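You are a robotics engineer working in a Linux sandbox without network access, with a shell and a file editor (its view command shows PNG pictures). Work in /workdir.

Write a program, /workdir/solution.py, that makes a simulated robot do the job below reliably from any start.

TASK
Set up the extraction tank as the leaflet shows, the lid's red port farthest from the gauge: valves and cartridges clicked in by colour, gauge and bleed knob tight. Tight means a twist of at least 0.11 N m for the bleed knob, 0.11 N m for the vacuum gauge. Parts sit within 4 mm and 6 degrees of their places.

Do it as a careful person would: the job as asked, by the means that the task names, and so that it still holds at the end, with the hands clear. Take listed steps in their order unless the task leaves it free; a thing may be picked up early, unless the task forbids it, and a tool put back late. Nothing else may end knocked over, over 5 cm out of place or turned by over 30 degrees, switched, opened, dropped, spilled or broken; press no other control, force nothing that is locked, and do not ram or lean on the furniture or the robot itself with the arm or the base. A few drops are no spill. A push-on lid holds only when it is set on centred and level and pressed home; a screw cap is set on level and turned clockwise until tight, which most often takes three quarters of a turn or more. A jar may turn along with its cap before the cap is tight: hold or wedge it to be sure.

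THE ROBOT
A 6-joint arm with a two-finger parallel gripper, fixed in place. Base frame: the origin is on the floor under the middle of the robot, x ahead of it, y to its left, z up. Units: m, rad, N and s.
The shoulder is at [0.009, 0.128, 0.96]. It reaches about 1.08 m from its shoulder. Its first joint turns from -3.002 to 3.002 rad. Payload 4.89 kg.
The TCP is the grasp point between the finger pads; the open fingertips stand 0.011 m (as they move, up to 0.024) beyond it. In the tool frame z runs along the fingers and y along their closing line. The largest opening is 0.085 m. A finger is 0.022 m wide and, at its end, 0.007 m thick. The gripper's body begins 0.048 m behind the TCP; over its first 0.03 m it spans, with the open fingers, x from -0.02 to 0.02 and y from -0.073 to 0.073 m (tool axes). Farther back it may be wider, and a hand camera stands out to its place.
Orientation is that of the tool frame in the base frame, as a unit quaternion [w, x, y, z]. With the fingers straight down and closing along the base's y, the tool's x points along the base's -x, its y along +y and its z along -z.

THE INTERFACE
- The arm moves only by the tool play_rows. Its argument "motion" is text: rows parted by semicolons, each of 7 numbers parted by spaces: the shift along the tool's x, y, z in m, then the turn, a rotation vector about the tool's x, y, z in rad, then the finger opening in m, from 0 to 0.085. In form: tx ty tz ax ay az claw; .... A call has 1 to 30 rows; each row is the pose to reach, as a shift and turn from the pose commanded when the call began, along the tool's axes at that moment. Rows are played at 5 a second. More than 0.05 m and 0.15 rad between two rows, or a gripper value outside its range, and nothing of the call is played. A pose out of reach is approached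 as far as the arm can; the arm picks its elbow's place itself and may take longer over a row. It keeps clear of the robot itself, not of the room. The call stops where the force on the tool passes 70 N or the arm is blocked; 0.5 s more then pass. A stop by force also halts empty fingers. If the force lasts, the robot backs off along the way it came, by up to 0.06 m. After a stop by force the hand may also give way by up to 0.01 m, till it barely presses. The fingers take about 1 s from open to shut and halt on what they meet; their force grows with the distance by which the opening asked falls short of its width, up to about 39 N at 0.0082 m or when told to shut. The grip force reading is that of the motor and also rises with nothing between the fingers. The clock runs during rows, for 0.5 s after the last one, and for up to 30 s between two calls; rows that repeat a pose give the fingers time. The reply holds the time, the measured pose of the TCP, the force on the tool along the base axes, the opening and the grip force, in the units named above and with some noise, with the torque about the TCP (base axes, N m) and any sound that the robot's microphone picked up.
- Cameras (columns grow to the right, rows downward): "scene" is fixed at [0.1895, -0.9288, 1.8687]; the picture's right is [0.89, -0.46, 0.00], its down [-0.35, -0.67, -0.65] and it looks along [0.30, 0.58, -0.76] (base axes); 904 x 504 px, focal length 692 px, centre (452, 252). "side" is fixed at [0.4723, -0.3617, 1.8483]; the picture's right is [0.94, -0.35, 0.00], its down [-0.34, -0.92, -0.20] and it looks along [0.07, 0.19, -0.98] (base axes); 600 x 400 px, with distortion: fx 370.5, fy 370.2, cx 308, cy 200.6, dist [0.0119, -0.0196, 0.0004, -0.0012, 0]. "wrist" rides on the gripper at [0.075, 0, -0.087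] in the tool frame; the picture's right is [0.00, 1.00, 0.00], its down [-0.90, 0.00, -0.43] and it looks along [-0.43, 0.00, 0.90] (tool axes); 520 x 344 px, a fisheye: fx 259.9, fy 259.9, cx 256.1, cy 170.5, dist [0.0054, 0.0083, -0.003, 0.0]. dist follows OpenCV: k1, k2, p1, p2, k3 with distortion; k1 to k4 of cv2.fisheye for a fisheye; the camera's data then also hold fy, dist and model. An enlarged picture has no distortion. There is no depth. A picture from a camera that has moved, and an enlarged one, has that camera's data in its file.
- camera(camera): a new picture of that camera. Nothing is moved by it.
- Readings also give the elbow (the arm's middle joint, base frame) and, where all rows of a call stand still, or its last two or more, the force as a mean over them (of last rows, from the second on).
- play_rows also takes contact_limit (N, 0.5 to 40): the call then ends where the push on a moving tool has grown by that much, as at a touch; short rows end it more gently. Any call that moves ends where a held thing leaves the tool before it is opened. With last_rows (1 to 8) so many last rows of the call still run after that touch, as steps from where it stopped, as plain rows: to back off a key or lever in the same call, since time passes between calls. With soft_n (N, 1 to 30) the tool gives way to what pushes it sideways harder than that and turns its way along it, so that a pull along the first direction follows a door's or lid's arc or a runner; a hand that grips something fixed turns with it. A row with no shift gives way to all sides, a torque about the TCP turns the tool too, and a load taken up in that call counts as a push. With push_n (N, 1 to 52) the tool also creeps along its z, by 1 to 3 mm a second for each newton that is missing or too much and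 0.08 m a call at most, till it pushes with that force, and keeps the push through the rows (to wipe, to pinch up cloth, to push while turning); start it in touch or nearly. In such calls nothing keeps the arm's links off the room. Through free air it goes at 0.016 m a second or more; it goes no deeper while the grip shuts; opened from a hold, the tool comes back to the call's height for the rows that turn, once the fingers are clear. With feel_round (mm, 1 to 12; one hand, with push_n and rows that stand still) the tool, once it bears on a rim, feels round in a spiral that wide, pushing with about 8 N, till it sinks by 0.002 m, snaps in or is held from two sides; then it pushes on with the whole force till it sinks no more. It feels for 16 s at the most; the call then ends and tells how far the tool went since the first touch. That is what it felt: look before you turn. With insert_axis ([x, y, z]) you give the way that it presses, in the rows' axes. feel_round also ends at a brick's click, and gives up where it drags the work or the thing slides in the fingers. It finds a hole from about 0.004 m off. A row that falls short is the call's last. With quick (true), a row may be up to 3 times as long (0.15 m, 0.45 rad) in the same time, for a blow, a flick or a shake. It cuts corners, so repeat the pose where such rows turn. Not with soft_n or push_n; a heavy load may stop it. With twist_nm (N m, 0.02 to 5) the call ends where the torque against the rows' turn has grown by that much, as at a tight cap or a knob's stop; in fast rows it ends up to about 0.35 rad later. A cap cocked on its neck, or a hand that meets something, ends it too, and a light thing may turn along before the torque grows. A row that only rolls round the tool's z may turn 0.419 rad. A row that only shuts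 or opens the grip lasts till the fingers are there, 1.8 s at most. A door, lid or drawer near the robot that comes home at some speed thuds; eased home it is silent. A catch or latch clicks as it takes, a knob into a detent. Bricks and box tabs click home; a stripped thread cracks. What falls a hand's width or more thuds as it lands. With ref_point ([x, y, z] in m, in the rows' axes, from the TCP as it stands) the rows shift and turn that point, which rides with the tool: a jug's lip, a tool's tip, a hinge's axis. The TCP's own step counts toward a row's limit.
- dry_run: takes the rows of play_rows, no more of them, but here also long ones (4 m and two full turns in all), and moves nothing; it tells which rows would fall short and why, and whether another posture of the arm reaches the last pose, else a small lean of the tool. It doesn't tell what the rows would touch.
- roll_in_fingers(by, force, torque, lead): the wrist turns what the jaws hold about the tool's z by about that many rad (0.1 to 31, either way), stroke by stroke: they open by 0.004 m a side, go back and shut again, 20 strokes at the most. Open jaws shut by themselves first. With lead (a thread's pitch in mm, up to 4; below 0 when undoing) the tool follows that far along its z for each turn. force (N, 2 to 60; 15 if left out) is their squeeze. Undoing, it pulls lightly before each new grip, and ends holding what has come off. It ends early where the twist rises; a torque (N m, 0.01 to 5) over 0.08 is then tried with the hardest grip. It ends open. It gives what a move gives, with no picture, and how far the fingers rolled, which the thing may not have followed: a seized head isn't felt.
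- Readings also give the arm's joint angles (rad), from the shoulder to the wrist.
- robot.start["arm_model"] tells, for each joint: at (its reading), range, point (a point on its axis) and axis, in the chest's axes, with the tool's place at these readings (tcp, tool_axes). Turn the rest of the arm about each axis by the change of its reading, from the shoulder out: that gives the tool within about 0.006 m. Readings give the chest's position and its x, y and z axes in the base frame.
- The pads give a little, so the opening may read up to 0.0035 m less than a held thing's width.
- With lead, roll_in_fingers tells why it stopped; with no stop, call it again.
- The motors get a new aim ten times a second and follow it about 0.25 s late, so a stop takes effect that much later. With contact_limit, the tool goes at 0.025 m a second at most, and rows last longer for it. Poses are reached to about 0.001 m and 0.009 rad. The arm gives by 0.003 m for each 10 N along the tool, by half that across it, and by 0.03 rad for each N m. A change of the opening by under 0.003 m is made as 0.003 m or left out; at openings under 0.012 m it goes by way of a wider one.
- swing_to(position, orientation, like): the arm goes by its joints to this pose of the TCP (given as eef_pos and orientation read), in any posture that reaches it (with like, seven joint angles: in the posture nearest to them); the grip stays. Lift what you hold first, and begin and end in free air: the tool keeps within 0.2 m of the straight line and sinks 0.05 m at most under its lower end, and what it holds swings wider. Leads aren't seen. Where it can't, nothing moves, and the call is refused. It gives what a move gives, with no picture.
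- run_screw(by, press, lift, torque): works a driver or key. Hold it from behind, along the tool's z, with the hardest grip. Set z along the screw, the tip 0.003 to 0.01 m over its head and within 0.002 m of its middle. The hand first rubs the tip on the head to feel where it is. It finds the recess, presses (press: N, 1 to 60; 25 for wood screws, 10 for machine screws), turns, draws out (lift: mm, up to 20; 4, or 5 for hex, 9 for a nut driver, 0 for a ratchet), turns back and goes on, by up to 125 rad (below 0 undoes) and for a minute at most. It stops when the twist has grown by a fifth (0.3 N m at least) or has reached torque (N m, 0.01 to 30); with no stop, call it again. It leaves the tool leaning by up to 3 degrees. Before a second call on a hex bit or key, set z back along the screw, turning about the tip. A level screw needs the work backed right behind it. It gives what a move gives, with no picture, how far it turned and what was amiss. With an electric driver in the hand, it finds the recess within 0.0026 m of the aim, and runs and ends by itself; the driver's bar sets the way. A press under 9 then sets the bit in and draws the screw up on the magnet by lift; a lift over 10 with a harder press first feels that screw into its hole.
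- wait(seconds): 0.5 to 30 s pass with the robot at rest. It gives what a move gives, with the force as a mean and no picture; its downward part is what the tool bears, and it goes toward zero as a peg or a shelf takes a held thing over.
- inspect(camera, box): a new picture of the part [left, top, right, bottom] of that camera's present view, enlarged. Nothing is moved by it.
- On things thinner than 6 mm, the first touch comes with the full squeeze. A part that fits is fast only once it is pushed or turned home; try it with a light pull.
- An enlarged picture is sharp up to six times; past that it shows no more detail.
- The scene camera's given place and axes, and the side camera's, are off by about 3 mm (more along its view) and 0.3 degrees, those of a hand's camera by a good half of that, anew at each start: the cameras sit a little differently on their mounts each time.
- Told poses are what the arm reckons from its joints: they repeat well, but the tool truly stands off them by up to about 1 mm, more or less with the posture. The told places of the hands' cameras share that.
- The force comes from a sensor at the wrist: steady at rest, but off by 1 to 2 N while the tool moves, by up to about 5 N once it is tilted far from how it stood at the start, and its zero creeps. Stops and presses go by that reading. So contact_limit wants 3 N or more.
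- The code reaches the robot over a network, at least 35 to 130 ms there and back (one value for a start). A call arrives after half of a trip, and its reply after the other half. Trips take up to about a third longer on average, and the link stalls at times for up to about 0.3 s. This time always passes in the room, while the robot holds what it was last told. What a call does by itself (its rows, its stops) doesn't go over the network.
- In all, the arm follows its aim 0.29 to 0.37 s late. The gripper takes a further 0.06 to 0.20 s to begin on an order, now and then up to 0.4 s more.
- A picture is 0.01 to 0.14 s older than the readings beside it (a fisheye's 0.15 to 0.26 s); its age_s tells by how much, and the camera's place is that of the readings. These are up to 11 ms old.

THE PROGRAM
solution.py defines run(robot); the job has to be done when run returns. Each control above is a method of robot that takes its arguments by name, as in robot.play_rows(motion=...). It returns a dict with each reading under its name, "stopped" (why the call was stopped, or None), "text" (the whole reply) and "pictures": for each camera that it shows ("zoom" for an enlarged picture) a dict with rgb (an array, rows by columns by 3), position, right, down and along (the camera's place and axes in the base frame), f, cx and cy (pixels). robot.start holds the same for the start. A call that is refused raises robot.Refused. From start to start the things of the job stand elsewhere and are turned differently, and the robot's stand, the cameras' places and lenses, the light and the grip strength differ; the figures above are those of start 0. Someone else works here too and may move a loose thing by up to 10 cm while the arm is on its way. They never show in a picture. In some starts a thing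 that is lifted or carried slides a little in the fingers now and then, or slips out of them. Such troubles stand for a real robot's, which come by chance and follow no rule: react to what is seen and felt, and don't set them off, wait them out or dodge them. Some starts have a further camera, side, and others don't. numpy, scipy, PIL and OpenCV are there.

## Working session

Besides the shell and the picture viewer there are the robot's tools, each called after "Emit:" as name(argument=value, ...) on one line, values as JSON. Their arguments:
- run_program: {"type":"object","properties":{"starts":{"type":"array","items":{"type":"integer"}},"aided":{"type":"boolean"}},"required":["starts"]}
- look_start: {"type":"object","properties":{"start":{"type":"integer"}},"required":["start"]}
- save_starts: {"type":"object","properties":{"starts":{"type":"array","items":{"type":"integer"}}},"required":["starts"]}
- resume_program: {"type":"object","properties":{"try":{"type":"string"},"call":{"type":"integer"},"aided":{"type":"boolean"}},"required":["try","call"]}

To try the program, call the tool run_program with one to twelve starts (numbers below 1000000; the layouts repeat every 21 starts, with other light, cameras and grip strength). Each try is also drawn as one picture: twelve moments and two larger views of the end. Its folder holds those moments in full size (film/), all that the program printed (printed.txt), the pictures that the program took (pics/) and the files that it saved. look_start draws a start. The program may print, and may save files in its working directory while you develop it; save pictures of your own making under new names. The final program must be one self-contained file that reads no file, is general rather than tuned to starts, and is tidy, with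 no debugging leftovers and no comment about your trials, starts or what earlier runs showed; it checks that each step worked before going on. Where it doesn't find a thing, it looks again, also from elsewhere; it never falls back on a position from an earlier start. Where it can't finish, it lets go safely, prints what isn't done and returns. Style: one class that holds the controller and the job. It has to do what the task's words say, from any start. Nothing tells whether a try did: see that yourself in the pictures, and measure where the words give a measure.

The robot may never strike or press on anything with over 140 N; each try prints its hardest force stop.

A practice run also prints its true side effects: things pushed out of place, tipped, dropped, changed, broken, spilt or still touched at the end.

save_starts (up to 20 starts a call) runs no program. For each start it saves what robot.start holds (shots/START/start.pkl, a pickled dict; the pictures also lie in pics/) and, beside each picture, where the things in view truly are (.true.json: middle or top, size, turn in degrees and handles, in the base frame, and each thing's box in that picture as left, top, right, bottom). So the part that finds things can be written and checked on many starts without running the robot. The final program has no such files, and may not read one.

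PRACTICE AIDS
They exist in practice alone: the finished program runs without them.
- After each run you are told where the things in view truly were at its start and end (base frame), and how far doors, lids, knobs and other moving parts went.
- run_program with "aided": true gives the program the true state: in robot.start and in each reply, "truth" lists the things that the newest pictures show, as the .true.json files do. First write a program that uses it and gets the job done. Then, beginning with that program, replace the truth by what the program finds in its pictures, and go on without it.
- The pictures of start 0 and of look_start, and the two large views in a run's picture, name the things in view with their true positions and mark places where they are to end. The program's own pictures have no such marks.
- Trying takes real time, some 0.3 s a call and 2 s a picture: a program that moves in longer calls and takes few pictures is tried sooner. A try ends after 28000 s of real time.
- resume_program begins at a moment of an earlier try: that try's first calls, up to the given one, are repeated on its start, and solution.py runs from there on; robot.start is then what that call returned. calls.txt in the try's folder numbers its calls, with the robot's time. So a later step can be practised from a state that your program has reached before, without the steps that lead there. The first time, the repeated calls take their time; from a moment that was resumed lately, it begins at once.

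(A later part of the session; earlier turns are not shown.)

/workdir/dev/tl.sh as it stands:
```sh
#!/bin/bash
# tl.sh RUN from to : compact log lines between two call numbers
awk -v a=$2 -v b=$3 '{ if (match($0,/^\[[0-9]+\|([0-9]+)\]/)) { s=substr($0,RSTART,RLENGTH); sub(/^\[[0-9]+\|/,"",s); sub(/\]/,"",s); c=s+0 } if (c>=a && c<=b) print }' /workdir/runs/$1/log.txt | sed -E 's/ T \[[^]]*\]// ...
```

Emit:
run_program(starts=[7,12,17,6,8,9,10,11,13,16,18,19], aided=true)

```text
start 7: the program did not end by itself; ended at 81 s after 55 calls; force stops 0; side effects: none; picture: runs/027_start7/film.png
truly, at the start (base frame, m): vial holder middle [0.652, 0.395, 0.781], turned -90.0 degrees; collecting vial middle [0.621, -0.027, 0.776], turned 10.0 degrees; collecting vial middle [0.751, -0.09, 0.776], turned -94.0 degrees; collecting vial middle [0.728, -0.022, 0.776], turned 56.0 degrees; collecting vial middle [0.697, 0.035, 0.776], turned 145.0 degrees; tank lid middle [0.817, 0.4, 0.776], turned -90.0 degrees; red flow valve middle [0.727, 0.374, 0.768], turned -90.0 degrees; red cartridge middle [0.604, -0.113, 0.758], turned -121.0 degrees; yellow flow valve middle [0.727, 0.478, 0.768], turned -90.0 degrees; yellow cartridge middle [0.75, -0.231, 0.757], turned -86.0 degrees; green flow valve middle [0.703, 0.275, 0.756], turned -116.0 degrees; green cartridge middle [0.688, -0.036, 0.757], turned -149.0 degrees; blue flow valve middle [0.695, 0.422, 0.756], turned 169.0 degrees; blue cartridge middle [0.746, -0.142, 0.757], turned -137.0 degrees; bleed knob middle [0.791, -0.303, 0.753], turned -67.0 degrees; vacuum gauge middle [0.797, -0.11, 0.772], turned -90.0 degrees
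truly, at the end (base frame, m): vial holder middle [0.652, 0.395, 0.781], turned -90.0 degrees; collecting vial middle [0.621, -0.027, 0.776], turned 10.0 degrees; collecting vial middle [0.751, -0.09, 0.776], turned -94.0 degrees; collecting vial middle [0.728, -0.022, 0.776], turned 56.0 degrees; collecting vial middle [0.697, 0.035, 0.776], turned 145.0 degrees; tank lid middle [0.817, 0.4, 0.776], turned -90.0 degrees; red flow valve middle [0.727, 0.374, 0.768], turned -90.0 degrees; red cartridge middle [0.604, -0.113, 0.758], turned -121.0 degrees; yellow flow valve middle [0.727, 0.478, 0.768], turned -90.0 degrees; yellow cartridge middle [0.75, -0.231, 0.757], turned -86.0 degrees; green flow valve middle [0.703, 0.275, 0.756], turned -116.0 degrees; green cartridge middle [0.688, -0.036, 0.757], turned -149.0 degrees; blue flow valve middle [0.695, 0.422, 0.756], turned 169.0 degrees; blue cartridge middle [0.746, -0.142, 0.757], turned -137.0 degrees; bleed knob middle [0.791, -0.303, 0.753], turned -67.0 degrees; vacuum gauge middle [0.797, -0.11, 0.772], turned -90.0 degrees

start 12: the program ran to its end; ended at 2240 s after 1162 calls; force stops 0; side effects: none; picture: runs/027_start12/film.png
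truly, at the start (base frame, m): vial holder middle [0.554, -0.346, 0.781], turned 47.0 degrees; collecting vial middle [0.599, -0.443, 0.776], turned 96.0 degrees; collecting vial middle [0.462, -0.577, 0.776], turned 73.0 degrees; collecting vial middle [0.283, -0.694, 0.776], turned 5.0 degrees; collecting vial middle [0.4, -0.622, 0.776], turned -78.0 degrees; tank lid middle [0.754, -0.401, 0.776], turned -135.0 degrees; red flow valve middle [0.648, -0.352, 0.757], turned -44.0 degrees; red cartridge middle [0.347, -0.715, 0.757], turned -50.0 degrees; yellow flow valve middle [0.772, -0.264, 0.751], turned 80.0 degrees; yellow cartridge middle [0.204, -0.807, 0.752], turned -124.0 degrees; green flow valve middle [0.636, -0.392, 0.768], turned -135.0 degrees; green cartridge middle [0.397, -0.692, 0.757], turned -4.0 degrees; blue flow valve middle [0.759, -0.296, 0.757], turned 125.0 degrees; blue cartridge middle [0.308, -0.76, 0.757], turned -55.0 degrees; bleed knob middle [0.287, -0.85, 0.761], turned -58.0 degrees; vacuum gauge middle [0.38, -0.747, 0.772], turned -135.0 degrees
truly, at the end (base frame, m): vial holder middle [0.597, -0.595, 0.789], turned 45.0 degrees; collecting vial middle [0.619, -0.572, 0.787], turned 48.0 degrees; collecting vial middle [0.574, -0.617, 0.787], turned 44.0 degrees; collecting vial middle [0.546, -0.646, 0.787], turned -25.0 degrees; collecting vial middle [0.648, -0.544, 0.787], turned -124.0 degrees; tank lid middle [0.596, -0.594, 0.842], turned -135.0 degrees; red flow valve middle [0.647, -0.543, 0.836], turned -87.0 degrees; red cartridge middle [0.647, -0.543, 0.882], turned 64.0 degrees; yellow flow valve middle [0.619, -0.572, 0.836], turned 107.0 degrees; yellow cartridge middle [0.619, -0.572, 0.882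], turned -109.0 degrees; green flow valve middle [0.574, -0.617, 0.836], turned -55.0 degrees; green cartridge middle [0.574, -0.617, 0.882], turned 162.0 degrees; blue flow valve middle [0.545, -0.645, 0.836], turned -159.0 degrees; blue cartridge middle [0.545, -0.645, 0.882], turned 123.0 degrees; bleed knob middle [0.486, -0.669, 0.801], turned -56.0 degrees; vacuum gauge middle [0.517, -0.7, 0.809], turned -160.0 degrees
The tank is set up.

start 17: the program ran to its end; ended at 641 s after 409 calls; force stops 0; side effects: none; picture: runs/027_start17/film.png
truly, at the start (base frame, m): vial holder middle [0.682, -0.067, 0.781], turned 160.0 degrees; collecting vial middle [0.646, -0.154, 0.776], turned 77.0 degrees; collecting vial middle [0.789, -0.297, 0.776], turned -120.0 degrees; collecting vial middle [0.723, -0.237, 0.776], turned -62.0 degrees; collecting vial middle [0.892, -0.42, 0.776], turned 106.0 degrees; tank lid middle [0.817, 0.15, 0.776], turned -90.0 degrees; red flow valve middle [0.718, 0.038, 0.756], turned -40.0 degrees; red cartridge middle [0.751, -0.35, 0.757], turned -24.0 degrees; yellow flow valve middle [0.723, 0.254, 0.756], turned 111.0 degrees; yellow cartridge middle [0.719, -0.51, 0.754], turned -155.0 degrees; green flow valve middle [0.651, 0.021, 0.757], turned -14.0 degrees; green cartridge middle [0.694, -0.318, 0.757], turned -2.0 degrees; blue flow valve middle [0.75, 0.153, 0.756], turned 10.0 degrees; blue cartridge middle [0.684, -0.41, 0.757], turned -18.0 degrees; bleed knob middle [0.816, -0.491, 0.761], turned 64.0 degrees; vacuum gauge middle [0.843, -0.375, 0.769], turned -88.0 degrees
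truly, at the end (base frame, m): vial holder middle [0.682, -0.067, 0.781], turned 160.0 degrees; collecting vial middle [0.646, -0.154, 0.776], turned 76.0 degrees; collecting vial middle [0.789, -0.297, 0.776], turned -120.0 degrees; collecting vial middle [0.723, -0.237, 0.776], turned -62.0 degrees; collecting vial middle [0.892, -0.42, 0.776], turned 106.0 degrees; tank lid middle [0.817, 0.15, 0.776], turned -90.0 degrees; red flow valve middle [0.717, 0.04, 0.757], turned -32.0 degrees; red cartridge middle [0.751, -0.35, 0.757], turned -24.0 degrees; yellow flow valve middle [0.723, 0.254, 0.756], turned 111.0 degrees; yellow cartridge middle [0.719, -0.51, 0.754], turned -168.0 degrees; green flow valve middle [0.651, 0.021, 0.757], turned -14.0 degrees; green cartridge middle [0.694, -0.318, 0.757], turned -2.0 degrees; blue flow valve middle [0.749, 0.152, 0.757], turned 2.0 degrees; blue cartridge middle [0.684, -0.41, 0.757], turned -18.0 degrees; bleed knob middle [0.712, -0.174, 0.759], turned -130.0 degrees; vacuum gauge middle [0.843, -0.375, 0.769], turned -88.0 degrees

start 6: the program ran to its end; ended at 2186 s after 1102 calls; force stops 0; side effects: none; picture: runs/027_start6/film.png
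truly, at the start (base frame, m): vial holder middle [0.589, 0.571, 0.78], turned -111.0 degrees; collecting vial middle [0.563, 0.028, 0.776], turned -15.0 degrees; collecting vial middle [0.629, 0.255, 0.776], turned 6.0 degrees; collecting vial middle [0.711, -0.005, 0.776], turned 99.0 degrees; collecting vial middle [0.596, 0.087, 0.776], turned 2.0 degrees; tank lid middle [0.767, 0.45, 0.776], turned -90.0 degrees; red flow valve middle [0.712, 0.396, 0.756], turned 31.0 degrees; red cartridge middle [0.633, -0.046, 0.757], turned 171.0 degrees; yellow flow valve middle [0.699, 0.564, 0.757], turned 8.0 degrees; yellow cartridge middle [0.682, -0.189, 0.757], turned 110.0 degrees; green flow valve middle [0.684, 0.338, 0.756], turned 0.0 degrees; green cartridge middle [0.667, 0.072, 0.757], turned 82.0 degrees; blue flow valve middle [0.677, 0.476, 0.768], turned -90.0 degrees; blue cartridge middle [0.702, -0.113, 0.757], turned -50.0 degrees; bleed knob middle [0.747, -0.14, 0.764], turned -90.0 degrees; vacuum gauge middle [0.747, -0.06, 0.772], turned -90.0 degrees
truly, at the end (base frame, m): vial holder middle [0.793, 0.2, 0.789], turned -91.0 degrees; collecting vial middle [0.794, 0.272, 0.787], turned 74.0 degrees; collecting vial middle [0.793, 0.232, 0.787], turned 35.0 degrees; collecting vial middle [0.792, 0.128, 0.787], turned -172.0 degrees; collecting vial middle [0.792, 0.168, 0.787], turned 47.0 degrees; tank lid middle [0.792, 0.201, 0.842], turned -90.0 degrees; red flow valve middle [0.793, 0.272, 0.836], turned 8.0 degrees; red cartridge middle [0.793, 0.272, 0.882], turned 168.0 degrees; yellow flow valve middle [0.793, 0.233, 0.836], turned 72.0 degrees; yellow cartridge middle [0.793, 0.233, 0.882], turned -177.0 degrees; green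 flow valve middle [0.792, 0.169, 0.836], turned -93.0 degrees; green cartridge middle [0.792, 0.169, 0.882], turned -50.0 degrees; blue flow valve middle [0.792, 0.129, 0.836], turned -119.0 degrees; blue cartridge middle [0.792, 0.129, 0.882], turned -139.0 degrees; bleed knob middle [0.766, 0.07, 0.801], turned -149.0 degrees; vacuum gauge middle [0.81, 0.069, 0.809], turned -134.0 degrees
The tank is set up.

start 8: the program ran to its end; ended at 2333 s after 1188 calls; force stops 0; side effects: none; picture: runs/027_start8/film.png
truly, at the start (base frame, m): vial holder middle [0.651, 0.249, 0.781], turned 83.0 degrees; collecting vial middle [0.891, -0.174, 0.776], turned 24.0 degrees; collecting vial middle [0.77, -0.02, 0.776], turned 91.0 degrees; collecting vial middle [0.6, -0.003, 0.768], turned 163.0 degrees; collecting vial middle [0.613, -0.293, 0.776], turned 27.0 degrees; tank lid middle [0.817, 0.35, 0.776], turned -90.0 degrees; red flow valve middle [0.727, 0.324, 0.768], turned -90.0 degrees; red cartridge middle [0.717, -0.162, 0.788], turned -90.0 degrees; yellow flow valve middle [0.727, 0.428, 0.768], turned -90.0 degrees; yellow cartridge middle [0.746, -0.256, 0.757], turned -91.0 degrees; green flow valve middle [0.738, 0.253, 0.756], turned 152.0 degrees; green cartridge middle [0.714, -0.01, 0.757], turned 42.0 degrees; blue flow valve middle [0.727, 0.376, 0.768], turned -90.0 degrees; blue cartridge middle [0.717, -0.214, 0.788], turned -90.0 degrees; bleed knob middle [0.797, -0.24, 0.764], turned -90.0 degrees; vacuum gauge middle [0.823, -0.181, 0.769], turned -29.0 degrees
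truly, at the end (base frame, m): vial holder middle [0.843, 0.1, 0.789], turned 89.0 degrees; collecting vial middle [0.844, 0.172, 0.787], turned -21.0 degrees; collecting vial middle [0.843, 0.027, 0.787], turned 16.0 degrees; collecting vial middle [0.844, 0.132, 0.787], turned -147.0 degrees; collecting vial middle [0.843, 0.068, 0.787], turned 28.0 degrees; tank lid middle [0.843, 0.097, 0.842], turned -90.0 degrees; red flow valve middle [0.844, 0.169, 0.836], turned -47.0 degrees; red cartridge middle [0.844, 0.169, 0.882], turned -63.0 degrees; yellow flow valve middle [0.843, 0.129, 0.836], turned -18.0 degrees; yellow cartridge middle [0.844, 0.128, 0.882], turned -51.0 degrees; green flow valve middle [0.843, 0.064, 0.836], turned -98.0 degrees; green cartridge middle [0.843, 0.064, 0.882], turned 77.0 degrees; blue flow valve middle [0.843, 0.025, 0.836], turned -129.0 degrees; blue cartridge middle [0.843, 0.025, 0.882], turned -2.0 degrees; bleed knob middle [0.817, -0.032, 0.801], turned -97.0 degrees; vacuum gauge middle [0.861, -0.032, 0.809], turned -46.0 degrees
The tank is set up.

start 9: the program ran to its end; ended at 2444 s after 1283 calls; force stops 0; side effects: none; picture: runs/027_start9/film.png
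truly, at the start (base frame, m): vial holder middle [0.577, 0.418, 0.781], turned 90.0 degrees; collecting vial middle [0.687, -0.001, 0.776], turned -131.0 degrees; collecting vial middle [0.62, 0.01, 0.776], turned -30.0 degrees; collecting vial middle [0.564, -0.246, 0.776], turned -89.0 degrees; collecting vial middle [0.601, -0.062, 0.776], turned 34.0 degrees; tank lid middle [0.767, 0.35, 0.776], turned -90.0 degrees; red flow valve middle [0.647, 0.302, 0.756], turned -134.0 degrees; red cartridge middle [0.667, -0.162, 0.788], turned -90.0 degrees; yellow flow valve middle [0.677, 0.428, 0.768], turned -90.0 degrees; yellow cartridge middle [0.667, -0.266, 0.788], turned -90.0 degrees; green flow valve middle [0.711, 0.195, 0.756], turned -58.0 degrees; green cartridge middle [0.712, -0.097, 0.757], turned -147.0 degrees; blue flow valve middle [0.698, 0.359, 0.756], turned -93.0 degrees; blue cartridge middle [0.634, -0.228, 0.757], turned -81.0 degrees; bleed knob middle [0.732, -0.296, 0.761], turned 33.0 degrees; vacuum gauge middle [0.747, -0.16, 0.772], turned -90.0 degrees
truly, at the end (base frame, m): vial holder middle [0.792, 0.097, 0.789], turned 89.0 degrees; collecting vial middle [0.792, 0.128, 0.787], turned -81.0 degrees; collecting vial middle [0.791, 0.065, 0.787], turned -60.0 degrees; collecting vial middle [0.793, 0.168, 0.787], turned 29.0 degrees; collecting vial middle [0.79, 0.025, 0.787], turned -28.0 degrees; tank lid middle [0.791, 0.095, 0.842], turned -91.0 degrees; red flow valve middle [0.792, 0.167, 0.836], turned 48.0 degrees; red cartridge middle [0.792, 0.167, 0.882], turned -61.0 degrees; yellow flow valve middle [0.791, 0.127, 0.836], turned -75.0 degrees; yellow cartridge middle [0.791, 0.127, 0.882], turned -121.0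 degrees; green flow valve middle [0.79, 0.064, 0.836], turned -21.0 degrees; green cartridge middle [0.789, 0.064, 0.883], turned -45.0 degrees; blue flow valve middle [0.789, 0.024, 0.836], turned 112.0 degrees; blue cartridge middle [0.789, 0.024, 0.882], turned -56.0 degrees; bleed knob middle [0.763, -0.033, 0.801], turned 22.0 degrees; vacuum gauge middle [0.807, -0.034, 0.809], turned -115.0 degrees
The tank is set up.

start 10: the program ran to its end; ended at 1933 s after 1133 calls; force stops 0; side effects: none; picture: runs/027_start10/film.png
truly, at the start (base frame, m): vial holder middle [0.588, 0.4, 0.781], turned -100.0 degrees; collecting vial middle [0.714, 0.005, 0.776], turned -94.0 degrees; collecting vial middle [0.691, 0.107, 0.776], turned -99.0 degrees; collecting vial middle [0.584, 0.145, 0.776], turned 48.0 degrees; collecting vial middle [0.591, 0.049, 0.776], turned 36.0 degrees; tank lid middle [0.767, 0.45, 0.776], turned -90.0 degrees; red flow valve middle [0.677, 0.424, 0.768], turned -90.0 degrees; red cartridge middle [0.703, -0.065, 0.776], turned 104.0 degrees; yellow flow valve middle [0.691, 0.552, 0.756], turned 68.0 degrees; yellow cartridge middle [0.713, -0.136, 0.763], turned -145.0 degrees; green flow valve middle [0.709, 0.316, 0.756], turned 131.0 degrees; green cartridge middle [0.628, -0.039, 0.757], turned 174.0 degrees; blue flow valve middle [0.703, 0.488, 0.756], turned 5.0 degrees; blue cartridge middle [0.538, -0.088, 0.749], turned 179.0 degrees; bleed knob middle [0.73, -0.181, 0.761], turned -57.0 degrees; vacuum gauge middle [0.747, -0.06, 0.772], turned -90.0 degrees
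truly, at the end (base frame, m): vial holder middle [0.793, 0.2, 0.789], turned -90.0 degrees; collecting vial middle [0.793, 0.271, 0.787], turned 0.0 degrees; collecting vial middle [0.793, 0.167, 0.787], turned -56.0 degrees; collecting vial middle [0.793, 0.128, 0.787], turned -9.0 degrees; tank lid middle [0.793, 0.201, 0.842], turned -90.0 degrees; red flow valve middle [0.793, 0.273, 0.836], turned 166.0 degrees; red cartridge middle [0.793, 0.273, 0.882], turned -110.0 degrees; yellow flow valve middle [0.793, 0.233, 0.836], turned 53.0 degrees; yellow cartridge middle [0.793, 0.233, 0.882], turned -167.0 degrees; green flow valve middle [0.793, 0.169, 0.836], turned -79.0 degrees; green cartridge middle [0.793, 0.169, 0.882], turned -49.0 degrees; blue flow valve middle [0.793, 0.129, 0.836], turned -27.0 degrees; blue cartridge middle [0.793, 0.129, 0.882], turned -56.0 degrees; bleed knob middle [0.767, 0.07, 0.801], turned -70.0 degrees; vacuum gauge middle [0.811, 0.07, 0.809], turned -161.0 degrees; glass tank middle [0.793, 0.166, 0.788], turned -90.0 degrees
The tank is set up.

start 11: the program did not end by itself; ended at 73 s after 55 calls; force stops 0; side effects: none; picture: runs/027_start11/film.png
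truly, at the start (base frame, m): vial holder middle [0.653, 0.377, 0.781], turned -97.0 degrees; collecting vial middle [0.706, -0.093, 0.776], turned 99.0 degrees; collecting vial middle [0.704, -0.05, 0.776], turned 17.0 degrees; collecting vial middle [0.64, 0.02, 0.776], turned -153.0 degrees; collecting vial middle [0.617, -0.334, 0.776], turned 50.0 degrees; tank lid middle [0.817, 0.3, 0.776], turned -90.0 degrees; red flow valve middle [0.693, 0.21, 0.756], turned 93.0 degrees; red cartridge middle [0.741, -0.215, 0.757], turned 20.0 degrees; yellow flow valve middle [0.727, 0.378, 0.768], turned -90.0 degrees; yellow cartridge middle [0.781, -0.333, 0.756], turned 18.0 degrees; green flow valve middle [0.725, 0.144, 0.756], turned 63.0 degrees; green cartridge middle [0.697, -0.142, 0.757], turned -24.0 degrees; blue flow valve middle [0.727, 0.326, 0.768], turned -90.0 degrees; blue cartridge middle [0.717, -0.264, 0.788], turned -90.0 degrees; bleed knob middle [0.797, -0.29, 0.764], turned -90.0 degrees; vacuum gauge middle [0.826, -0.223, 0.769], turned -117.0 degrees
truly, at the end (base frame, m): vial holder middle [0.653, 0.377, 0.781], turned -97.0 degrees; collecting vial middle [0.706, -0.093, 0.776], turned 99.0 degrees; collecting vial middle [0.704, -0.05, 0.776], turned 17.0 degrees; collecting vial middle [0.64, 0.02, 0.776], turned -153.0 degrees; collecting vial middle [0.617, -0.334, 0.776], turned 50.0 degrees; tank lid middle [0.817, 0.3, 0.776], turned -90.0 degrees; red flow valve middle [0.693, 0.21, 0.756], turned 93.0 degrees; red cartridge middle [0.741, -0.215, 0.757], turned 20.0 degrees; yellow flow valve middle [0.727, 0.378, 0.768], turned -90.0 degrees; yellow cartridge middle [0.781, -0.333, 0.756], turned 18.0 degrees; green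 flow valve middle [0.725, 0.144, 0.756], turned 63.0 degrees; green cartridge middle [0.697, -0.142, 0.757], turned -24.0 degrees; blue flow valve middle [0.727, 0.326, 0.768], turned -90.0 degrees; blue cartridge middle [0.717, -0.264, 0.788], turned -90.0 degrees; bleed knob middle [0.797, -0.29, 0.764], turned -90.0 degrees; vacuum gauge middle [0.826, -0.223, 0.769], turned -117.0 degrees

start 13: the program did not end by itself; ended at 72 s after 55 calls; force stops 0; side effects: none; picture: runs/027_start13/film.png
truly, at the start (base frame, m): vial holder middle [0.639, 0.11, 0.781], turned -84.0 degrees; collecting vial middle [0.652, -0.174, 0.776], turned 26.0 degrees; collecting vial middle [0.728, -0.178, 0.776], turned 128.0 degrees; collecting vial middle [0.622, -0.251, 0.776], turned 81.0 degrees; collecting vial middle [0.698, -0.268, 0.776], turned -178.0 degrees; tank lid middle [0.817, 0.15, 0.776], turned -90.0 degrees; red flow valve middle [0.727, 0.124, 0.768], turned -90.0 degrees; red cartridge middle [0.717, -0.362, 0.788], turned -90.0 degrees; yellow flow valve middle [0.727, 0.228, 0.768], turned -90.0 degrees; yellow cartridge middle [0.754, -0.482, 0.757], turned -175.0 degrees; green flow valve middle [0.706, 0.012, 0.756], turned 29.0 degrees; green cartridge middle [0.683, -0.319, 0.757], turned 92.0 degrees; blue flow valve middle [0.727, 0.176, 0.768], turned -90.0 degrees; blue cartridge middle [0.741, -0.402, 0.757], turned 87.0 degrees; bleed knob middle [0.821, -0.528, 0.753], turned -5.0 degrees; vacuum gauge middle [0.786, -0.338, 0.769], turned 127.0 degrees
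truly, at the end (base frame, m): vial holder middle [0.639, 0.11, 0.781], turned -84.0 degrees; collecting vial middle [0.652, -0.174, 0.776], turned 26.0 degrees; collecting vial middle [0.728, -0.178, 0.776], turned 128.0 degrees; collecting vial middle [0.622, -0.251, 0.776], turned 81.0 degrees; collecting vial middle [0.698, -0.268, 0.776], turned -178.0 degrees; tank lid middle [0.817, 0.15, 0.776], turned -90.0 degrees; red flow valve middle [0.727, 0.124, 0.768], turned -90.0 degrees; red cartridge middle [0.717, -0.362, 0.788], turned -90.0 degrees; yellow flow valve middle [0.727, 0.228, 0.768], turned -90.0 degrees; yellow cartridge middle [0.754, -0.482, 0.757], turned -175.0 degrees; green flow valve middle [0.706, 0.012, 0.756], turned 29.0 degrees; green cartridge middle [0.683, -0.319, 0.757], turned 92.0 degrees; blue flow valve middle [0.727, 0.176, 0.768], turned -90.0 degrees; blue cartridge middle [0.741, -0.402, 0.757], turned 87.0 degrees; bleed knob middle [0.821, -0.528, 0.753], turned -5.0 degrees; vacuum gauge middle [0.786, -0.338, 0.769], turned 127.0 degrees

start 16: the program ran to its end; ended at 2113 s after 921 calls; force stops 0; side effects: none; picture: runs/027_start16/film.png
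truly, at the start (base frame, m): vial holder middle [0.652, 0.295, 0.781], turned -90.0 degrees; collecting vial middle [0.614, -0.161, 0.776], turned -99.0 degrees; collecting vial middle [0.754, -0.091, 0.776], turned -65.0 degrees; collecting vial middle [0.688, -0.09, 0.776], turned 11.0 degrees; collecting vial middle [0.635, -0.04, 0.776], turned 50.0 degrees; tank lid middle [0.817, 0.3, 0.776], turned -90.0 degrees; red flow valve middle [0.705, 0.28, 0.756], turned -34.0 degrees; red cartridge middle [0.751, -0.228, 0.757], turned 161.0 degrees; yellow flow valve middle [0.727, 0.378, 0.768], turned -90.0 degrees; yellow cartridge middle [0.727, -0.395, 0.749], turned -102.0 degrees; green flow valve middle [0.766, 0.15, 0.756], turned -55.0 degrees; green cartridge middle [0.769, -0.151, 0.757], turned 95.0 degrees; blue flow valve middle [0.751, 0.344, 0.757], turned 7.0 degrees; blue cartridge middle [0.717, -0.264, 0.788], turned -90.0 degrees; bleed knob middle [0.819, -0.376, 0.753], turned -113.0 degrees; vacuum gauge middle [0.797, -0.21, 0.772], turned -90.0 degrees
truly, at the end (base frame, m): vial holder middle [0.652, 0.295, 0.781], turned -90.0 degrees; collecting vial middle [0.614, -0.161, 0.776], turned -99.0 degrees; collecting vial middle [0.754, -0.091, 0.776], turned -65.0 degrees; collecting vial middle [0.688, -0.09, 0.776], turned 11.0 degrees; collecting vial middle [0.635, -0.04, 0.776], turned 50.0 degrees; tank lid middle [0.817, 0.3, 0.776], turned -90.0 degrees; red flow valve middle [0.705, 0.28, 0.756], turned -34.0 degrees; red cartridge middle [0.751, -0.227, 0.757], turned 161.0 degrees; yellow flow valve middle [0.727, 0.378, 0.768], turned -90.0 degrees; yellow cartridge middle [0.727, -0.395, 0.749], turned -102.0 degrees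; green flow valve middle [0.766, 0.15, 0.756], turned -55.0 degrees; green cartridge middle [0.769, -0.151, 0.757], turned 95.0 degrees; blue flow valve middle [0.751, 0.344, 0.757], turned 7.0 degrees; blue cartridge middle [0.717, -0.264, 0.788], turned -90.0 degrees; bleed knob middle [0.816, -0.08, 0.801], turned -124.0 degrees; vacuum gauge middle [0.797, -0.21, 0.772], turned -90.0 degrees

start 18: the program ran to its end; ended at 2002 s after 1162 calls; force stops 0; side effects: none; picture: runs/027_start18/film.png
truly, at the start (base frame, m): vial holder middle [0.517, 0.231, 0.781], turned 89.0 degrees; collecting vial middle [0.58, -0.003, 0.776], turned 76.0 degrees; collecting vial middle [0.548, 0.072, 0.776], turned 159.0 degrees; collecting vial middle [0.676, -0.008, 0.776], turned -172.0 degrees; collecting vial middle [0.546, -0.297, 0.776], turned -124.0 degrees; tank lid middle [0.717, 0.35, 0.776], turned -90.0 degrees; red flow valve middle [0.584, 0.311, 0.756], turned 149.0 degrees; red cartridge middle [0.593, -0.158, 0.757], turned 89.0 degrees; yellow flow valve middle [0.621, 0.453, 0.756], turned 115.0 degrees; yellow cartridge middle [0.617, -0.266, 0.788], turned -90.0 degrees; green flow valve middle [0.621, 0.228, 0.756], turned -28.0 degrees; green cartridge middle [0.485, -0.073, 0.749], turned -172.0 degrees; blue flow valve middle [0.627, 0.376, 0.768], turned -90.0 degrees; blue cartridge middle [0.517, -0.186, 0.757], turned 91.0 degrees; bleed knob middle [0.674, -0.259, 0.761], turned 146.0 degrees; vacuum gauge middle [0.695, -0.128, 0.769], turned 100.0 degrees
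truly, at the end (base frame, m): vial holder middle [0.742, 0.101, 0.789], turned 90.0 degrees; collecting vial middle [0.742, 0.173, 0.787], turned 166.0 degrees; collecting vial middle [0.742, 0.132, 0.787], turned -156.0 degrees; collecting vial middle [0.742, 0.068, 0.787], turned 143.0 degrees; collecting vial middle [0.742, 0.028, 0.787], turned -138.0 degrees; tank lid middle [0.741, 0.099, 0.842], turned -90.0 degrees; red flow valve middle [0.742, 0.171, 0.836], turned 37.0 degrees; red cartridge middle [0.742, 0.171, 0.882], turned 49.0 degrees; yellow flow valve middle [0.741, 0.131, 0.836], turned -96.0 degrees; yellow cartridge middle [0.741, 0.131, 0.882], turned -44.0 degrees; green flow valve middle [0.741, 0.067, 0.836], turned -35.0 degrees; green cartridge middle [0.741, 0.067, 0.882], turned -57.0 degrees; blue flow valve middle [0.741, 0.027, 0.836], turned -120.0 degrees; blue cartridge middle [0.741, 0.027, 0.882], turned -56.0 degrees; bleed knob middle [0.715, -0.03, 0.801], turned 134.0 degrees; vacuum gauge middle [0.759, -0.031, 0.809], turned 75.0 degrees
The tank is set up.

start 19: the program ran to its end; ended at 2229 s after 1192 calls; force stops 1, the hardest at 70 N; side effects: none; picture: runs/027_start19/film.png
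truly, at the start (base frame, m): vial holder middle [0.605, 0.142, 0.781], turned -88.0 degrees; collecting vial middle [0.752, -0.014, 0.776], turned 17.0 degrees; collecting vial middle [0.597, -0.062, 0.776], turned -90.0 degrees; collecting vial middle [0.628, -0.016, 0.776], turned -111.0 degrees; collecting vial middle [0.597, -0.166, 0.776], turned -90.0 degrees; tank lid middle [0.767, 0.45, 0.776], turned -90.0 degrees; red flow valve middle [0.703, 0.393, 0.756], turned -53.0 degrees; red cartridge middle [0.667, -0.062, 0.788], turned -90.0 degrees; yellow flow valve middle [0.676, 0.551, 0.756], turned 117.0 degrees; yellow cartridge middle [0.715, -0.209, 0.752], turned -112.0 degrees; green flow valve middle [0.702, 0.32, 0.756], turned 109.0 degrees; green cartridge middle [0.702, 0.072, 0.757], turned 43.0 degrees; blue flow valve middle [0.677, 0.476, 0.768], turned -90.0 degrees; blue cartridge middle [0.629, -0.084, 0.757], turned 100.0 degrees; bleed knob middle [0.77, -0.192, 0.761], turned 25.0 degrees; vacuum gauge middle [0.747, -0.06, 0.772], turned -90.0 degrees
truly, at the end (base frame, m): vial holder middle [0.792, 0.203, 0.789], turned -90.0 degrees; collecting vial middle [0.792, 0.13, 0.787], turned -27.0 degrees; collecting vial middle [0.792, 0.171, 0.787], turned -30.0 degrees; collecting vial middle [0.792, 0.234, 0.787], turned -50.0 degrees; collecting vial middle [0.792, 0.274, 0.787], turned 15.0 degrees; tank lid middle [0.791, 0.204, 0.842], turned -90.0 degrees; red flow valve middle [0.792, 0.276, 0.836], turned 95.0 degrees; red cartridge middle [0.792, 0.276, 0.882], turned -76.0 degrees; yellow flow valve middle [0.791, 0.236, 0.836], turned 68.0 degrees; yellow cartridge middle [0.791, 0.236, 0.882], turned -170.0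 degrees; green flow valve middle [0.791, 0.172, 0.836], turned -82.0 degrees; green cartridge middle [0.791, 0.172, 0.882], turned -58.0 degrees; blue flow valve middle [0.79, 0.132, 0.836], turned -118.0 degrees; blue cartridge middle [0.79, 0.132, 0.882], turned -66.0 degrees; bleed knob middle [0.765, 0.072, 0.801], turned -9.0 degrees; vacuum gauge middle [0.809, 0.072, 0.809], turned -103.0 degrees
The tank is set up.
```

```bash
cd /workdir && for s in 7 11 13; do echo == $s; tail -12 runs/027_start$s/printed.txt | cut -c1-200; done; for s in 12 6 8 9 10 18 19 16 17; do echo == $s; grep TROUBLE runs/027_start$s/log.txt | cut -c1-110; done
```

```text
== 7
== 11
== 13
== 12
[1603|798] TROUBLE the yellow valve is not between the fingers  tcp [ 787.9 -247.7  791.6] w 0.0 F [-1.1 -0.3 
== 6
== 8
[423|173] TROUBLE the vacuum gauge is no longer where it was  tcp [ 823.3 -180.   832.6] w 60.5 F [-0.4  0.5  
== 9
[1421|706] TROUBLE the blue valve does not stand in its place  tcp [791.3  28.1 875.6] w 0.0 F [0.3 0.1 0.4] T
[1564|791] TROUBLE the blue valve does not stand in its place  tcp [791.   27.1 875. ] w 0.0 F [-0.5  0.5  0.4
== 10
== 18
== 19
[1303|654] TROUBLE the red valve is no longer where it was  tcp [705.5 396.9 804.4] w 55.5 F [0.1 0.5 0.4] T [
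== 16
[712|310] TROUBLE the vacuum gauge was not found  tcp [ 805.   414.8 1010. ] w 28.3 F [-1.4 -0.5 -0.4] T [0.09
[1051|461] TROUBLE the vacuum gauge was not found  tcp [ 829.4 -355.9 1011.1] w 28.3 F [-1.8  2.4 -0.4] T [-0.
[1392|612] TROUBLE the vacuum gauge was not found  tcp [ 812.5  430.3 1010.1] w 28.3 F [-1.5  1.1 -1.3] T [-0.
[1733|763] TROUBLE the vacuum gauge was not found  tcp [ 822.1 -373.  1010.5] w 28.3 F [-1.7  3.  -0.1] T [-0.
[2071|914] TROUBLE the vacuum gauge was not found  tcp [ 808.   442.4 1009.1] w 28.3 F [-2.1  2.4  0.2] T [-0.
== 17
[126|67] TROUBLE the bleed knob is no longer where it was  tcp [ 815.5 -490.9  818.2] w 39.7 F [ 0.6 -0.4 -0.2
[249|137] TROUBLE the thread of the bleed knob did not take  tcp [ 817.2 -229.9  829.4] w 23.9 F [ 0.7 -0.1 -0
[313|181] TROUBLE the thread of the bleed knob did not take  tcp [ 815.7 -230.   827.7] w 23.9 F [ 0.1 -1.   0
[376|225] TROUBLE the thread of the bleed knob did not take  tcp [ 816.2 -230.4  828.6] w 23.5 F [0.  0.  0.8]
[632|402] TROUBLE the bleed knob could not be taken  tcp [ 704.7 -284.6  880.2] w 31.9 F [ 0.2 -0.3 -0.4] T [0
```

```bash
cd /workdir && dev/tl.sh 027_start17 0 410 'mouth|checkpoint' | head -90
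```

```text
[77|55] survey tcp [841.4 -172.3 1054.5] w 85.3 F [-0.7 0.2 -0.9] 
[119|64] examine bleed knob at [815.8 -491.1 761.9] tilt 0.0 q 0.62 | err [-0.2 -0.1 0.9] tilt 0 (1)
[119|64] plan angle=0 firm=4.4 foot=15.1 rise=0.0 merit=10.8 open=39.6 bleed knob tcp [759.8 -578.4 886.6] w 85.3 F [0.3 0.5 -0.4] 
[126|67] late bleed knob at [815.8 -491.1 761.9] tilt 0.0 q 0.00 moved [0. 0. -0.] [0. 0. 0.] | err [-48.2 -34.1 2.9] tilt 90 (2)
[126|67] TROUBLE the bleed knob is no longer where it was tcp [815.5 -490.9 818.2] w 39.7 F [0.6 -0.4 -0.2] 
[136|74] follow tank at [842.2 -122.2 806.5] tilt 0.0 q 0.99 moved [-0. 0. -0.] [-0. -0. -0.1] (3)
[179|110] survey tcp [791.2 245.6 1010.5] w 39.7 F [0.2 0.4 -0.6] 
[221|119] examine bleed knob at [863.9 -462.1 752.2] tilt 34.2 q 0.52 | err [-0.1 -5.1 -6.8] tilt 90 (4)
[221|119] plan angle=0 firm=3.7 foot=18.1 rise=0.0 merit=9.0 open=33.6 bleed knob tcp [811.9 -547.9 879.7] w 39.7 F [0.2 0.1 -0.2] 
[227|122] late bleed knob at [864. -461.8 752.2] tilt 34.4 q 0.70 moved [0.1 0.3 -0.] [4.2 -1.7 0.] | err [0. -4.8 -6.8] tilt 90 (5)
[236|128] closed bleed knob tcp [847.9 -459. 776.3] w 23.9 F [-1. 0.9 -0.2] 
[243|132] in hand bleed knob at [816.2 -230.7 825.3] tilt 0.4 q 0.20 moved [0.2 -0.1 0.] [0. -0. -0.] | err [-4.8 -1.7 -5.7] tilt 59 (6)
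[249|137] lowered -0.7 bleed knob tcp [817.2 -229.9 829.4] w 23.9 F [0.7 -0.1 -0.5] touch
[249|137] TROUBLE the thread of the bleed knob did not take tcp [817.2 -229.9 829.4] w 23.9 F [0.7 -0.1 -0.5] touch
[258|142] in hand bleed knob at [708.3 -174.5 776.9] tilt 0.2 q 0.33 moved [0.8 0.2 -0.] [-0. -0.1 0.] | err [-3.7 -3.5 -6.1] tilt 59 (7)
[260|144] lowered -3.0 bleed knob tcp [706.5 -174.7 788.] w 23.9 F [0.4 -0.6 -0.4] 
[274|154] follow tank at [842.4 -122.1 806.5] tilt 0.0 q 0.99 moved [0.2 0.1 0.] [-0. -0. -0.1] (8)
[284|163] examine bleed knob at [706.6 -177.1 751.5] tilt 26.6 q 0.44 | err [-1.4 -4.1 -7.5] tilt 90 (9)
[284|163] plan angle=0 firm=3.9 foot=16.6 rise=0.0 merit=10.5 open=39.6 bleed knob tcp [697.1 -284.9 880.1] w 31.5 F [0.6 0.3 0.1] 
[291|166] late bleed knob at [706.4 -178.2 751.6] tilt 26.6 q 0.59 moved [0.3 -1.1 0.] [1.2 0.2 0.] | err [-1.6 -5.2 -7.4] tilt 90 (10)
[300|172] closed bleed knob tcp [694.5 -176.2 776.2] w 23.9 F [-0.8 0.7 -0.1] 
[307|176] in hand bleed knob at [816.7 -229.9 827.] tilt 0.3 q 0.27 moved [0.7 0.2 0.9] [-0. -0. -0.] | err [-5.3 1.1 -4.] tilt 65 (11)
[313|181] lowered 0.0 bleed knob tcp [815.7 -230. 827.7] w 23.9 F [0.1 -1. 0.1] touch
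[313|181] TROUBLE the thread of the bleed knob did not take tcp [815.7 -230. 827.7] w 23.9 F [0.1 -1. 0.1] touch
[322|186] in hand bleed knob at [707.3 -175.7 777.8] tilt 0.2 q 0.39 moved [0.4 -0.1 0.7] [0. -0. 0.] | err [-4.7 -1.7 -4.2] tilt 65 (12)
[327|191] lowered -3.4 bleed knob tcp [705.4 -173.9 784.5] w 23.9 F [0.5 0.5 -0.7] 
[340|201] follow tank at [842.3 -122.3 806.5] tilt 0.0 q 0.99 moved [-0.1 -0.2 0.] [0. -0. 0.] (13)
[350|210] examine bleed knob at [705.8 -178.5 751.2] tilt 26.4 q 0.45 | err [-1.2 -4.5 -7.8] tilt 90 (14)
[350|210] plan angle=0 firm=3.9 foot=16.6 rise=0.0 merit=9.5 open=33.6 bleed knob tcp [695.7 -283.6 879.8] w 31.5 F [0.8 -0.2 -0.2] 
[357|213] late bleed knob at [706.1 -177.9 751.3] tilt 27.4 q 0.64 moved [-0. 0.6 0.1] [7.3 1.3 0.] | err [-0.9 -3.9 -7.7] tilt 90 (15)
[363|216] closed bleed knob tcp [693.2 -177.7 776.] w 23.5 F [-0.6 0.6 0.4] 
[370|220] in hand bleed knob at [816.7 -230.9 826.] tilt 0.3 q 0.30 moved [0.5 -0.1 0.7] [-0. -0.2 0.] | err [-5.3 -0.9 -5.] tilt 61 (16)
[376|225] lowered 0.7 bleed knob tcp [816.2 -230.4 828.6] w 23.5 F [0. 0. 0.8] touch
[376|225] TROUBLE the thread of the bleed knob did not take tcp [816.2 -230.4 828.6] w 23.5 F [0. 0. 0.8] touch
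[384|230] in hand bleed knob at [706.7 -175.4 777.6] tilt 0.2 q 0.37 moved [0.1 -0.1 0.9] [-0. -0.2 0.] | err [-4.3 -2.4 -4.4] tilt 60 (17)
[390|235] lowered -3.8 bleed knob tcp [706.4 -175.1 784.2] w 23.5 F [-0.2 0.3 -0.8] 
[402|245] follow tank at [842.2 -122.3 806.5] tilt 0.0 q 0.99 moved [-0.1 0. 0.] [0. 0. 0.1] (18)
[413|254] examine bleed knob at [701.9 -173.9 751.] tilt 27.2 q 0.45 | err [-1.1 -2.9 -8.] tilt 90 (19)
[413|254] restage upright=True angle=-0.2617993877991494 bleed knob tcp [697. -285.3 880.3] w 31.9 F [0.5 0.2 -0.1] 
[422|257] late bleed knob at [701.7 -174.2 750.9] tilt 27.3 q 0.71 moved [-0.1 -0.3 -0.] [-0.3 -0.1 -0.] | err [-1.3 -3.2 -8.1] tilt 90 (20)
[430|263] closed bleed knob tcp [699.2 -173.2 776.4] w 23.9 F [-0.6 1. -0.3] 
[438|267] in hand bleed knob at [707.4 -174.8 777.9] tilt 0.2 q 0.63 moved [0.6 0.3 1.] [-0. 0.1 -0.] | err [-4.6 1.2 -5.1] tilt 64 (21)
[444|272] lowered -3.1 bleed knob tcp [713. -180.5 781.5] w 23.5 F [1.2 -0.7 0.] 
[458|284] examine bleed knob at [703.3 -171.8 759.8] tilt 90.5 q 0.74 | err [0.3 0.2 0.8] tilt 90 (22)
[458|284] restage upright=False angle=-1.5707963267948966 bleed knob tcp [697.8 -283.5 879.1] w 31.9 F [0.5 -0.4 0.1] 
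[467|287] late bleed knob at [703.4 -172. 759.8] tilt 90.4 q 0.82 moved [0. 0.1 -0.2] [0.2 -0. -0.] | err [0.4 -0. 0.8] tilt 90 (23)
[475|293] closed bleed knob tcp [702.2 -170.5 775.9] w 21.6 F [0.4 0.2 0.5] 
[482|297] in hand bleed knob at [712.9 -175.3 772.3] tilt 89.1 q 0.80 moved [-2. 0.3 -0.5] [-0. 0.7 0.] | err [0.9 -0.3 0.3] tilt 89 (24)
[487|302] lowered -0.5 bleed knob tcp [710.6 -173.5 776.] w 21.6 F [0.2 -0.3 -0.6] touch
[501|314] examine bleed knob at [707.7 -179. 759.4] tilt 90.3 q 0.78 | err [-0.3 -0. 0.4] tilt 90 (25)
[501|314] restage upright=False angle=-1.5707963267948966 bleed knob tcp [702.6 -284.6 879.8] w 31.9 F [0.2 0.2 -0.3] 
[510|317] late bleed knob at [707.9 -179.3 759.5] tilt 90.3 q 0.84 moved [0.1 -0.1 -0.3] [-0. 0. 0.] | err [-0.1 -0.3 0.5] tilt 90 (26)
[518|323] closed bleed knob tcp [707.1 -178.2 775.3] w 21.6 F [0.5 0.4 -0.] 
[525|327] in hand bleed knob at [713. -175.6 773.5] tilt 89.7 q 0.82 moved [-1.1 0.5 -0.9] [-0. 0.7 0.] | err [1. -0.6 -0.5] tilt 90 (27)
[529|330] lowered -1.3 bleed knob tcp [709.4 -173.7 775.2] w 21.6 F [0.6 0. -0.7] touch
[543|342] examine bleed knob at [710.7 -174.3 759.3] tilt 90.2 q 0.79 | err [0.7 -0.3 0.3] tilt 90 (28)
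[543|342] restage upright=False angle=-1.5707963267948966 bleed knob tcp [701.3 -283.8 880.2] w 31.9 F [0.3 -0.1 -0.6] 
[553|345] late bleed knob at [710.7 -174.3 759.3] tilt 90.2 q 0.81 moved [-0. -0. -0.1] [-0.1 -0. 0.] | err [0.7 -0.3 0.3] tilt 90 (29)
[561|351] closed bleed knob tcp [709.1 -173.7 774.6] w 21.6 F [0.1 0.2 -0.2] 
[568|355] in hand bleed knob at [712.9 -175.6 773.7] tilt 89.9 q 0.79 moved [-1. 0.3 -0.8] [-0. 0.3 0.] | err [0.9 -0.6 -0.3] tilt 90 (30)
[573|360] lowered -1.3 bleed knob tcp [709.9 -173.6 774.6] w 21.6 F [0.3 0. -0.1] touch
[587|372] examine bleed knob at [711.2 -174.7 759.2] tilt 90.3 q 0.75 | err [0.2 0.3 0.2] tilt 90 (31)
[587|372] restage upright=False angle=-1.5707963267948966 bleed knob tcp [702.2 -284.5 880.3] w 31.9 F [0.5 0.3 -0.5] 
[598|375] late bleed knob at [711.5 -174.8 759.2] tilt 90.3 q 0.81 moved [0. 0.2 -0.2] [-0.2 -0. 0.] | err [0.5 0.2 0.2] tilt 90 (32)
[606|381] closed bleed knob tcp [711. -173.4 774.9] w 21.6 F [0. 0.4 -1.] 
[613|385] in hand bleed knob at [713.7 -175.4 773.] tilt 89.5 q 0.79 moved [-1.1 0.4 -1.4] [-0. 0.5 0.] | err [1.7 -1.4 -1.] tilt 90 (33)
[618|390] lowered -1.8 bleed knob tcp [710.7 -173.4 774.5] w 21.6 F [1.1 0.4 1.7] 
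[632|402] examine bleed knob at [712.3 -173.4 759.6] tilt 90.3 q 0.78 | err [0.3 0.6 0.6] tilt 90 (34)
[632|402] TROUBLE the bleed knob could not be taken tcp [704.7 -284.6 880.2] w 31.9 F [0.2 -0.3 -0.4] 
[641|409] follow tank at [842.4 -122.2 806.5] tilt 0.0 q 0.99 moved [0.2 0.1 0.] [0. 0. 0.1] (35)
```

```bash
cd /workdir && ls runs/027_start7 runs/027_start11 | head -40; cat runs/027_start7/log.txt; tail -3 runs/027_start7/calls.txt | cut -c1-200; dmesg 2>/dev/null | tail -5; cat /sys/fs/cgroup/memory.events 2>/dev/null; cat /sys/fs/cgroup/memory.max /sys/fs/cgroup/memory.peak 2>/dev/null; free -m; cat dev/t_det.py; cat dev/views.py; cat dev/nv.py
```

```text
runs/027_start11:
calls.txt
film
film.png
log.txt
pics
printed.txt
solution.py

runs/027_start7:
calls.txt
film
film.png
log.txt
pics
printed.txt
solution.py
53 79.6 s play_rows
54 80.7 s wait
55 80.8 s inspect
               total        used        free      shared  buff/cache   available
Mem:            3984         378        3476          13         363        3606
Swap:              0           0           0
from views import *
import solution
solution.log=lambda *a: None
TankSetup.note=lambda *a,**k: None
def tname(n):
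    if n.startswith('vial ') and n!='vial holder': return 'collecting vial'
    return {'lid':'tank lid'}.get(n,n.replace(' valve',' flow valve'))
class R:
    def __init__(s,i): s.start=pickle.load(open(f'/workdir/shots/{i}/start.pkl','rb'))
for i in [int(a) for a in sys.argv[1:]]:
    mat,vs=load(i); job=TankSetup(R(i)); t0=time.time(); sv=vs[:12]
    job.tank.pose,q=settle(TANK,mat,best_views(TANK,mat,sv,4)); job.tank.placed=True
    c=fit_camera([job.tank],vs[12:],frame(),(5,4,3,2,1.5,1,0.7,0.5))
    c=fit_camera([job.tank],vs,c,(1.5,1,0.7,0.5,0.4))
    job.mat=fit_edges(MAT,job.tank.pose,sv,[0.004,0.004,0.004,1e-4,1e-4,0.02],(4,3,2,1.5,1))
    job.surveys=1
    job.survey(sv); Q=[]
    for th in job.loose():
        if th.pose is None: print(i,th.name,'NONE'); continue
        cc=apply(th.pose,th.model.middle)
        T=min([t for t in truth(i) if t['name']==tname(th.name)],key=lambda t:np.linalg.norm(cc-t['centre']))
        e=(cc-T['centre'])*1e3; tl=np.degrees(lean(th.pose))
        job.claim(sv,job.others(th)); Q.append('%s%d'%(th.model.kind[:2],100*match(th.model,th.pose,best_views(th.model,th.pose,sv))))
        if np.linalg.norm(e)>4.5 or abs(tl-T.get('tilt',0))>6: print(i,th.name,'BAD err',e.round(1),'tilt',round(tl),T.get('tilt'))
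    print(i,'time',round(time.time()-t0),'tank %.2f'%q,' '.join(Q))
import sys,pickle,glob,json,time; sys.path.insert(0,'/workdir')
from solution import *
def load(i):
    f=sorted(glob.glob(f'/workdir/runs/*_start{i}/views.pkl'))[-1]
    d=pickle.load(open(f,'rb')); out=[]
    for v in d['views']:
        c=v['told']
        w=make_view(dict(rgb=v['rgb'],position=c[:3,3],right=c[:3,0],down=c[:3,1],along=c[:3,2],f=v['f'],cx=v['centre'][0]+.5,cy=v['centre'][1]+.5),v['pixel']*v['f'])
        w.clear=v['clear']; w.tool=v['tool']; w.inner=cv2.erode(w.clear,np.ones((9,9),np.uint8),borderValue=0); w.unclaimed=w.clear.copy()
        out.append(w)
    return d['mat'],out
def truth(i):
    return json.load(open(f'/workdir/shots/{i%21}/pics/000_scene.true.json'))['things']
def sheet(ims,out,cols,size):
    ims=[cv2.resize(im,(size,size),interpolation=cv2.INTER_AREA) for im in ims]
    while len(ims)%cols: ims.append(0*ims[0])
    cv2.imwrite(out,np.vstack([np.hstack(ims[k:k+cols]) for k in range(0,len(ims),cols)])[...,::-1])
def u8(v): return (v.rgb*255).astype(np.uint8)
def draw(im,v,model,pose,col=(255,0,255)):
    e=visible_edges(model,apply(inverse(pose),v.camera[:3,3]),1.5*MM)
    for p in project(v,apply(pose,e[:,:3])):
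        x,y=np.round(p).astype(int)
        if 0<=x<im.shape[1] and 0<=y<im.shape[0]: im[y,x]=col
if __name__=='__main__':
    mat,vs=load(int(sys.argv[1]))
    ims=[]
    for v in vs:
        im=u8(v).copy(); cs=cv2.findContours(1-v.clear,cv2.RETR_EXTERNAL,cv2.CHAIN_APPROX_SIMPLE)[0]; cv2.drawContours(im,cs,-1,(255,0,0),1); ims.append(im)
        print(im.shape,round(v.f),v.told[:3,3].round(3))
    sheet(ims,'/workdir/pics/v.png',4,380)
"""load saved note pickles"""
import sys,glob,pickle,zlib
exec(''.join(open(f).read() for f in sorted(glob.glob('/workdir/src/*.py'))))
np.set_printoptions(suppress=True,precision=2,linewidth=160)
MODELS={'tank': TANK, 'lid': LID, 'vial holder': HOLDER, 'vacuum gauge': GAUGE,'bleed knob':KNOB}
MODELS.update({f'{c} cartridge': cartridge_shape(c) for c in LID_PORTS}); MODELS.update({f'{c} valve': valve_shape(c) for c in LID_PORTS})
MODELS.update({f'vial {n}':VIAL for n in range(1,5)})
def nload(path):
    if not path.endswith('.pkl'):
        run,n=path.split(':'); path=glob.glob(f'/workdir/runs/{run}*/n{int(n):03d}_*.pkl')[0] if '_' not in run else glob.glob(f'/workdir/runs/{run}/n{int(n):03d}_*.pkl')[0]
    d=Record(**pickle.load(open(path,'rb'))); vs=[]
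    for v in d.views:
        rgb=cv2.imdecode(v['jpg'],1) if 'jpg' in v else v['rgb']
        T=v['told']
        w=make_view(dict(rgb=rgb,position=T[:3,3],right=T[:3,0],down=T[:3,1],along=T[:3,2],f=v['f'],cx=v['centre'][0]+.5,cy=v['centre'][1]+.5),v['pixel']*v['f'])
        un=lambda b: np.frombuffer(zlib.decompress(b),np.uint8).reshape(rgb.shape[:2]).copy() if isinstance(b,bytes) else b
        w.clear=un(v['clear']); w.unclaimed=un(v['unclaimed']); w.tool=v['tool']
        w.inner=cv2.erode(w.clear,np.ones((9,9),np.uint8),borderValue=0); vs.append(w)
    d.views=vs; d.model=MODELS.get(d.name); d.path=path
    return d
def ndraw(v,items=(),pts=None,size=None,crop=None):
    im=(v.rgb*255).astype(np.uint8).copy()
    for model,pose in items:
        e=visible_edges(model,apply(inverse(pose),v.camera[:3,3]),6*v.pixel)
        for p in project(v,apply(pose,e[:,:3])): cv2.circle(im,tuple(int(x) for x in np.round(p*16)),12,(255,0,255),-1,cv2.LINE_AA,4)
    if pts is not None:
        for p in project(v,pts): cv2.circle(im,tuple(int(x) for x in np.round(p*16)),16,(255,0,0),-1,cv2.LINE_AA,4)
    if crop is not None:
        c,r=crop; p=project(v,c); h=r/ (np.linalg.norm(c-v.camera[:3,3])/v.f)
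        s=(size or 400)/(2*h); im=cv2.warpAffine(im,np.array([[s,0,-s*(p[0]-h)],[0,s,-s*(p[1]-h)]]),(size or 400,)*2,flags=cv2.INTER_CUBIC)
    elif size: im=cv2.resize(im,(size,size))
    return im
def show(ims,cols=None,out='/tmp/a.png'):
    cols=cols or len(ims); ims=list(ims)+[np.zeros_like(ims[0])]*(-len(ims)%cols)
    cv2.imwrite(out,np.vstack([np.hstack(ims[i:i+cols]) for i in range(0,len(ims),cols)])[...,::-1])
```

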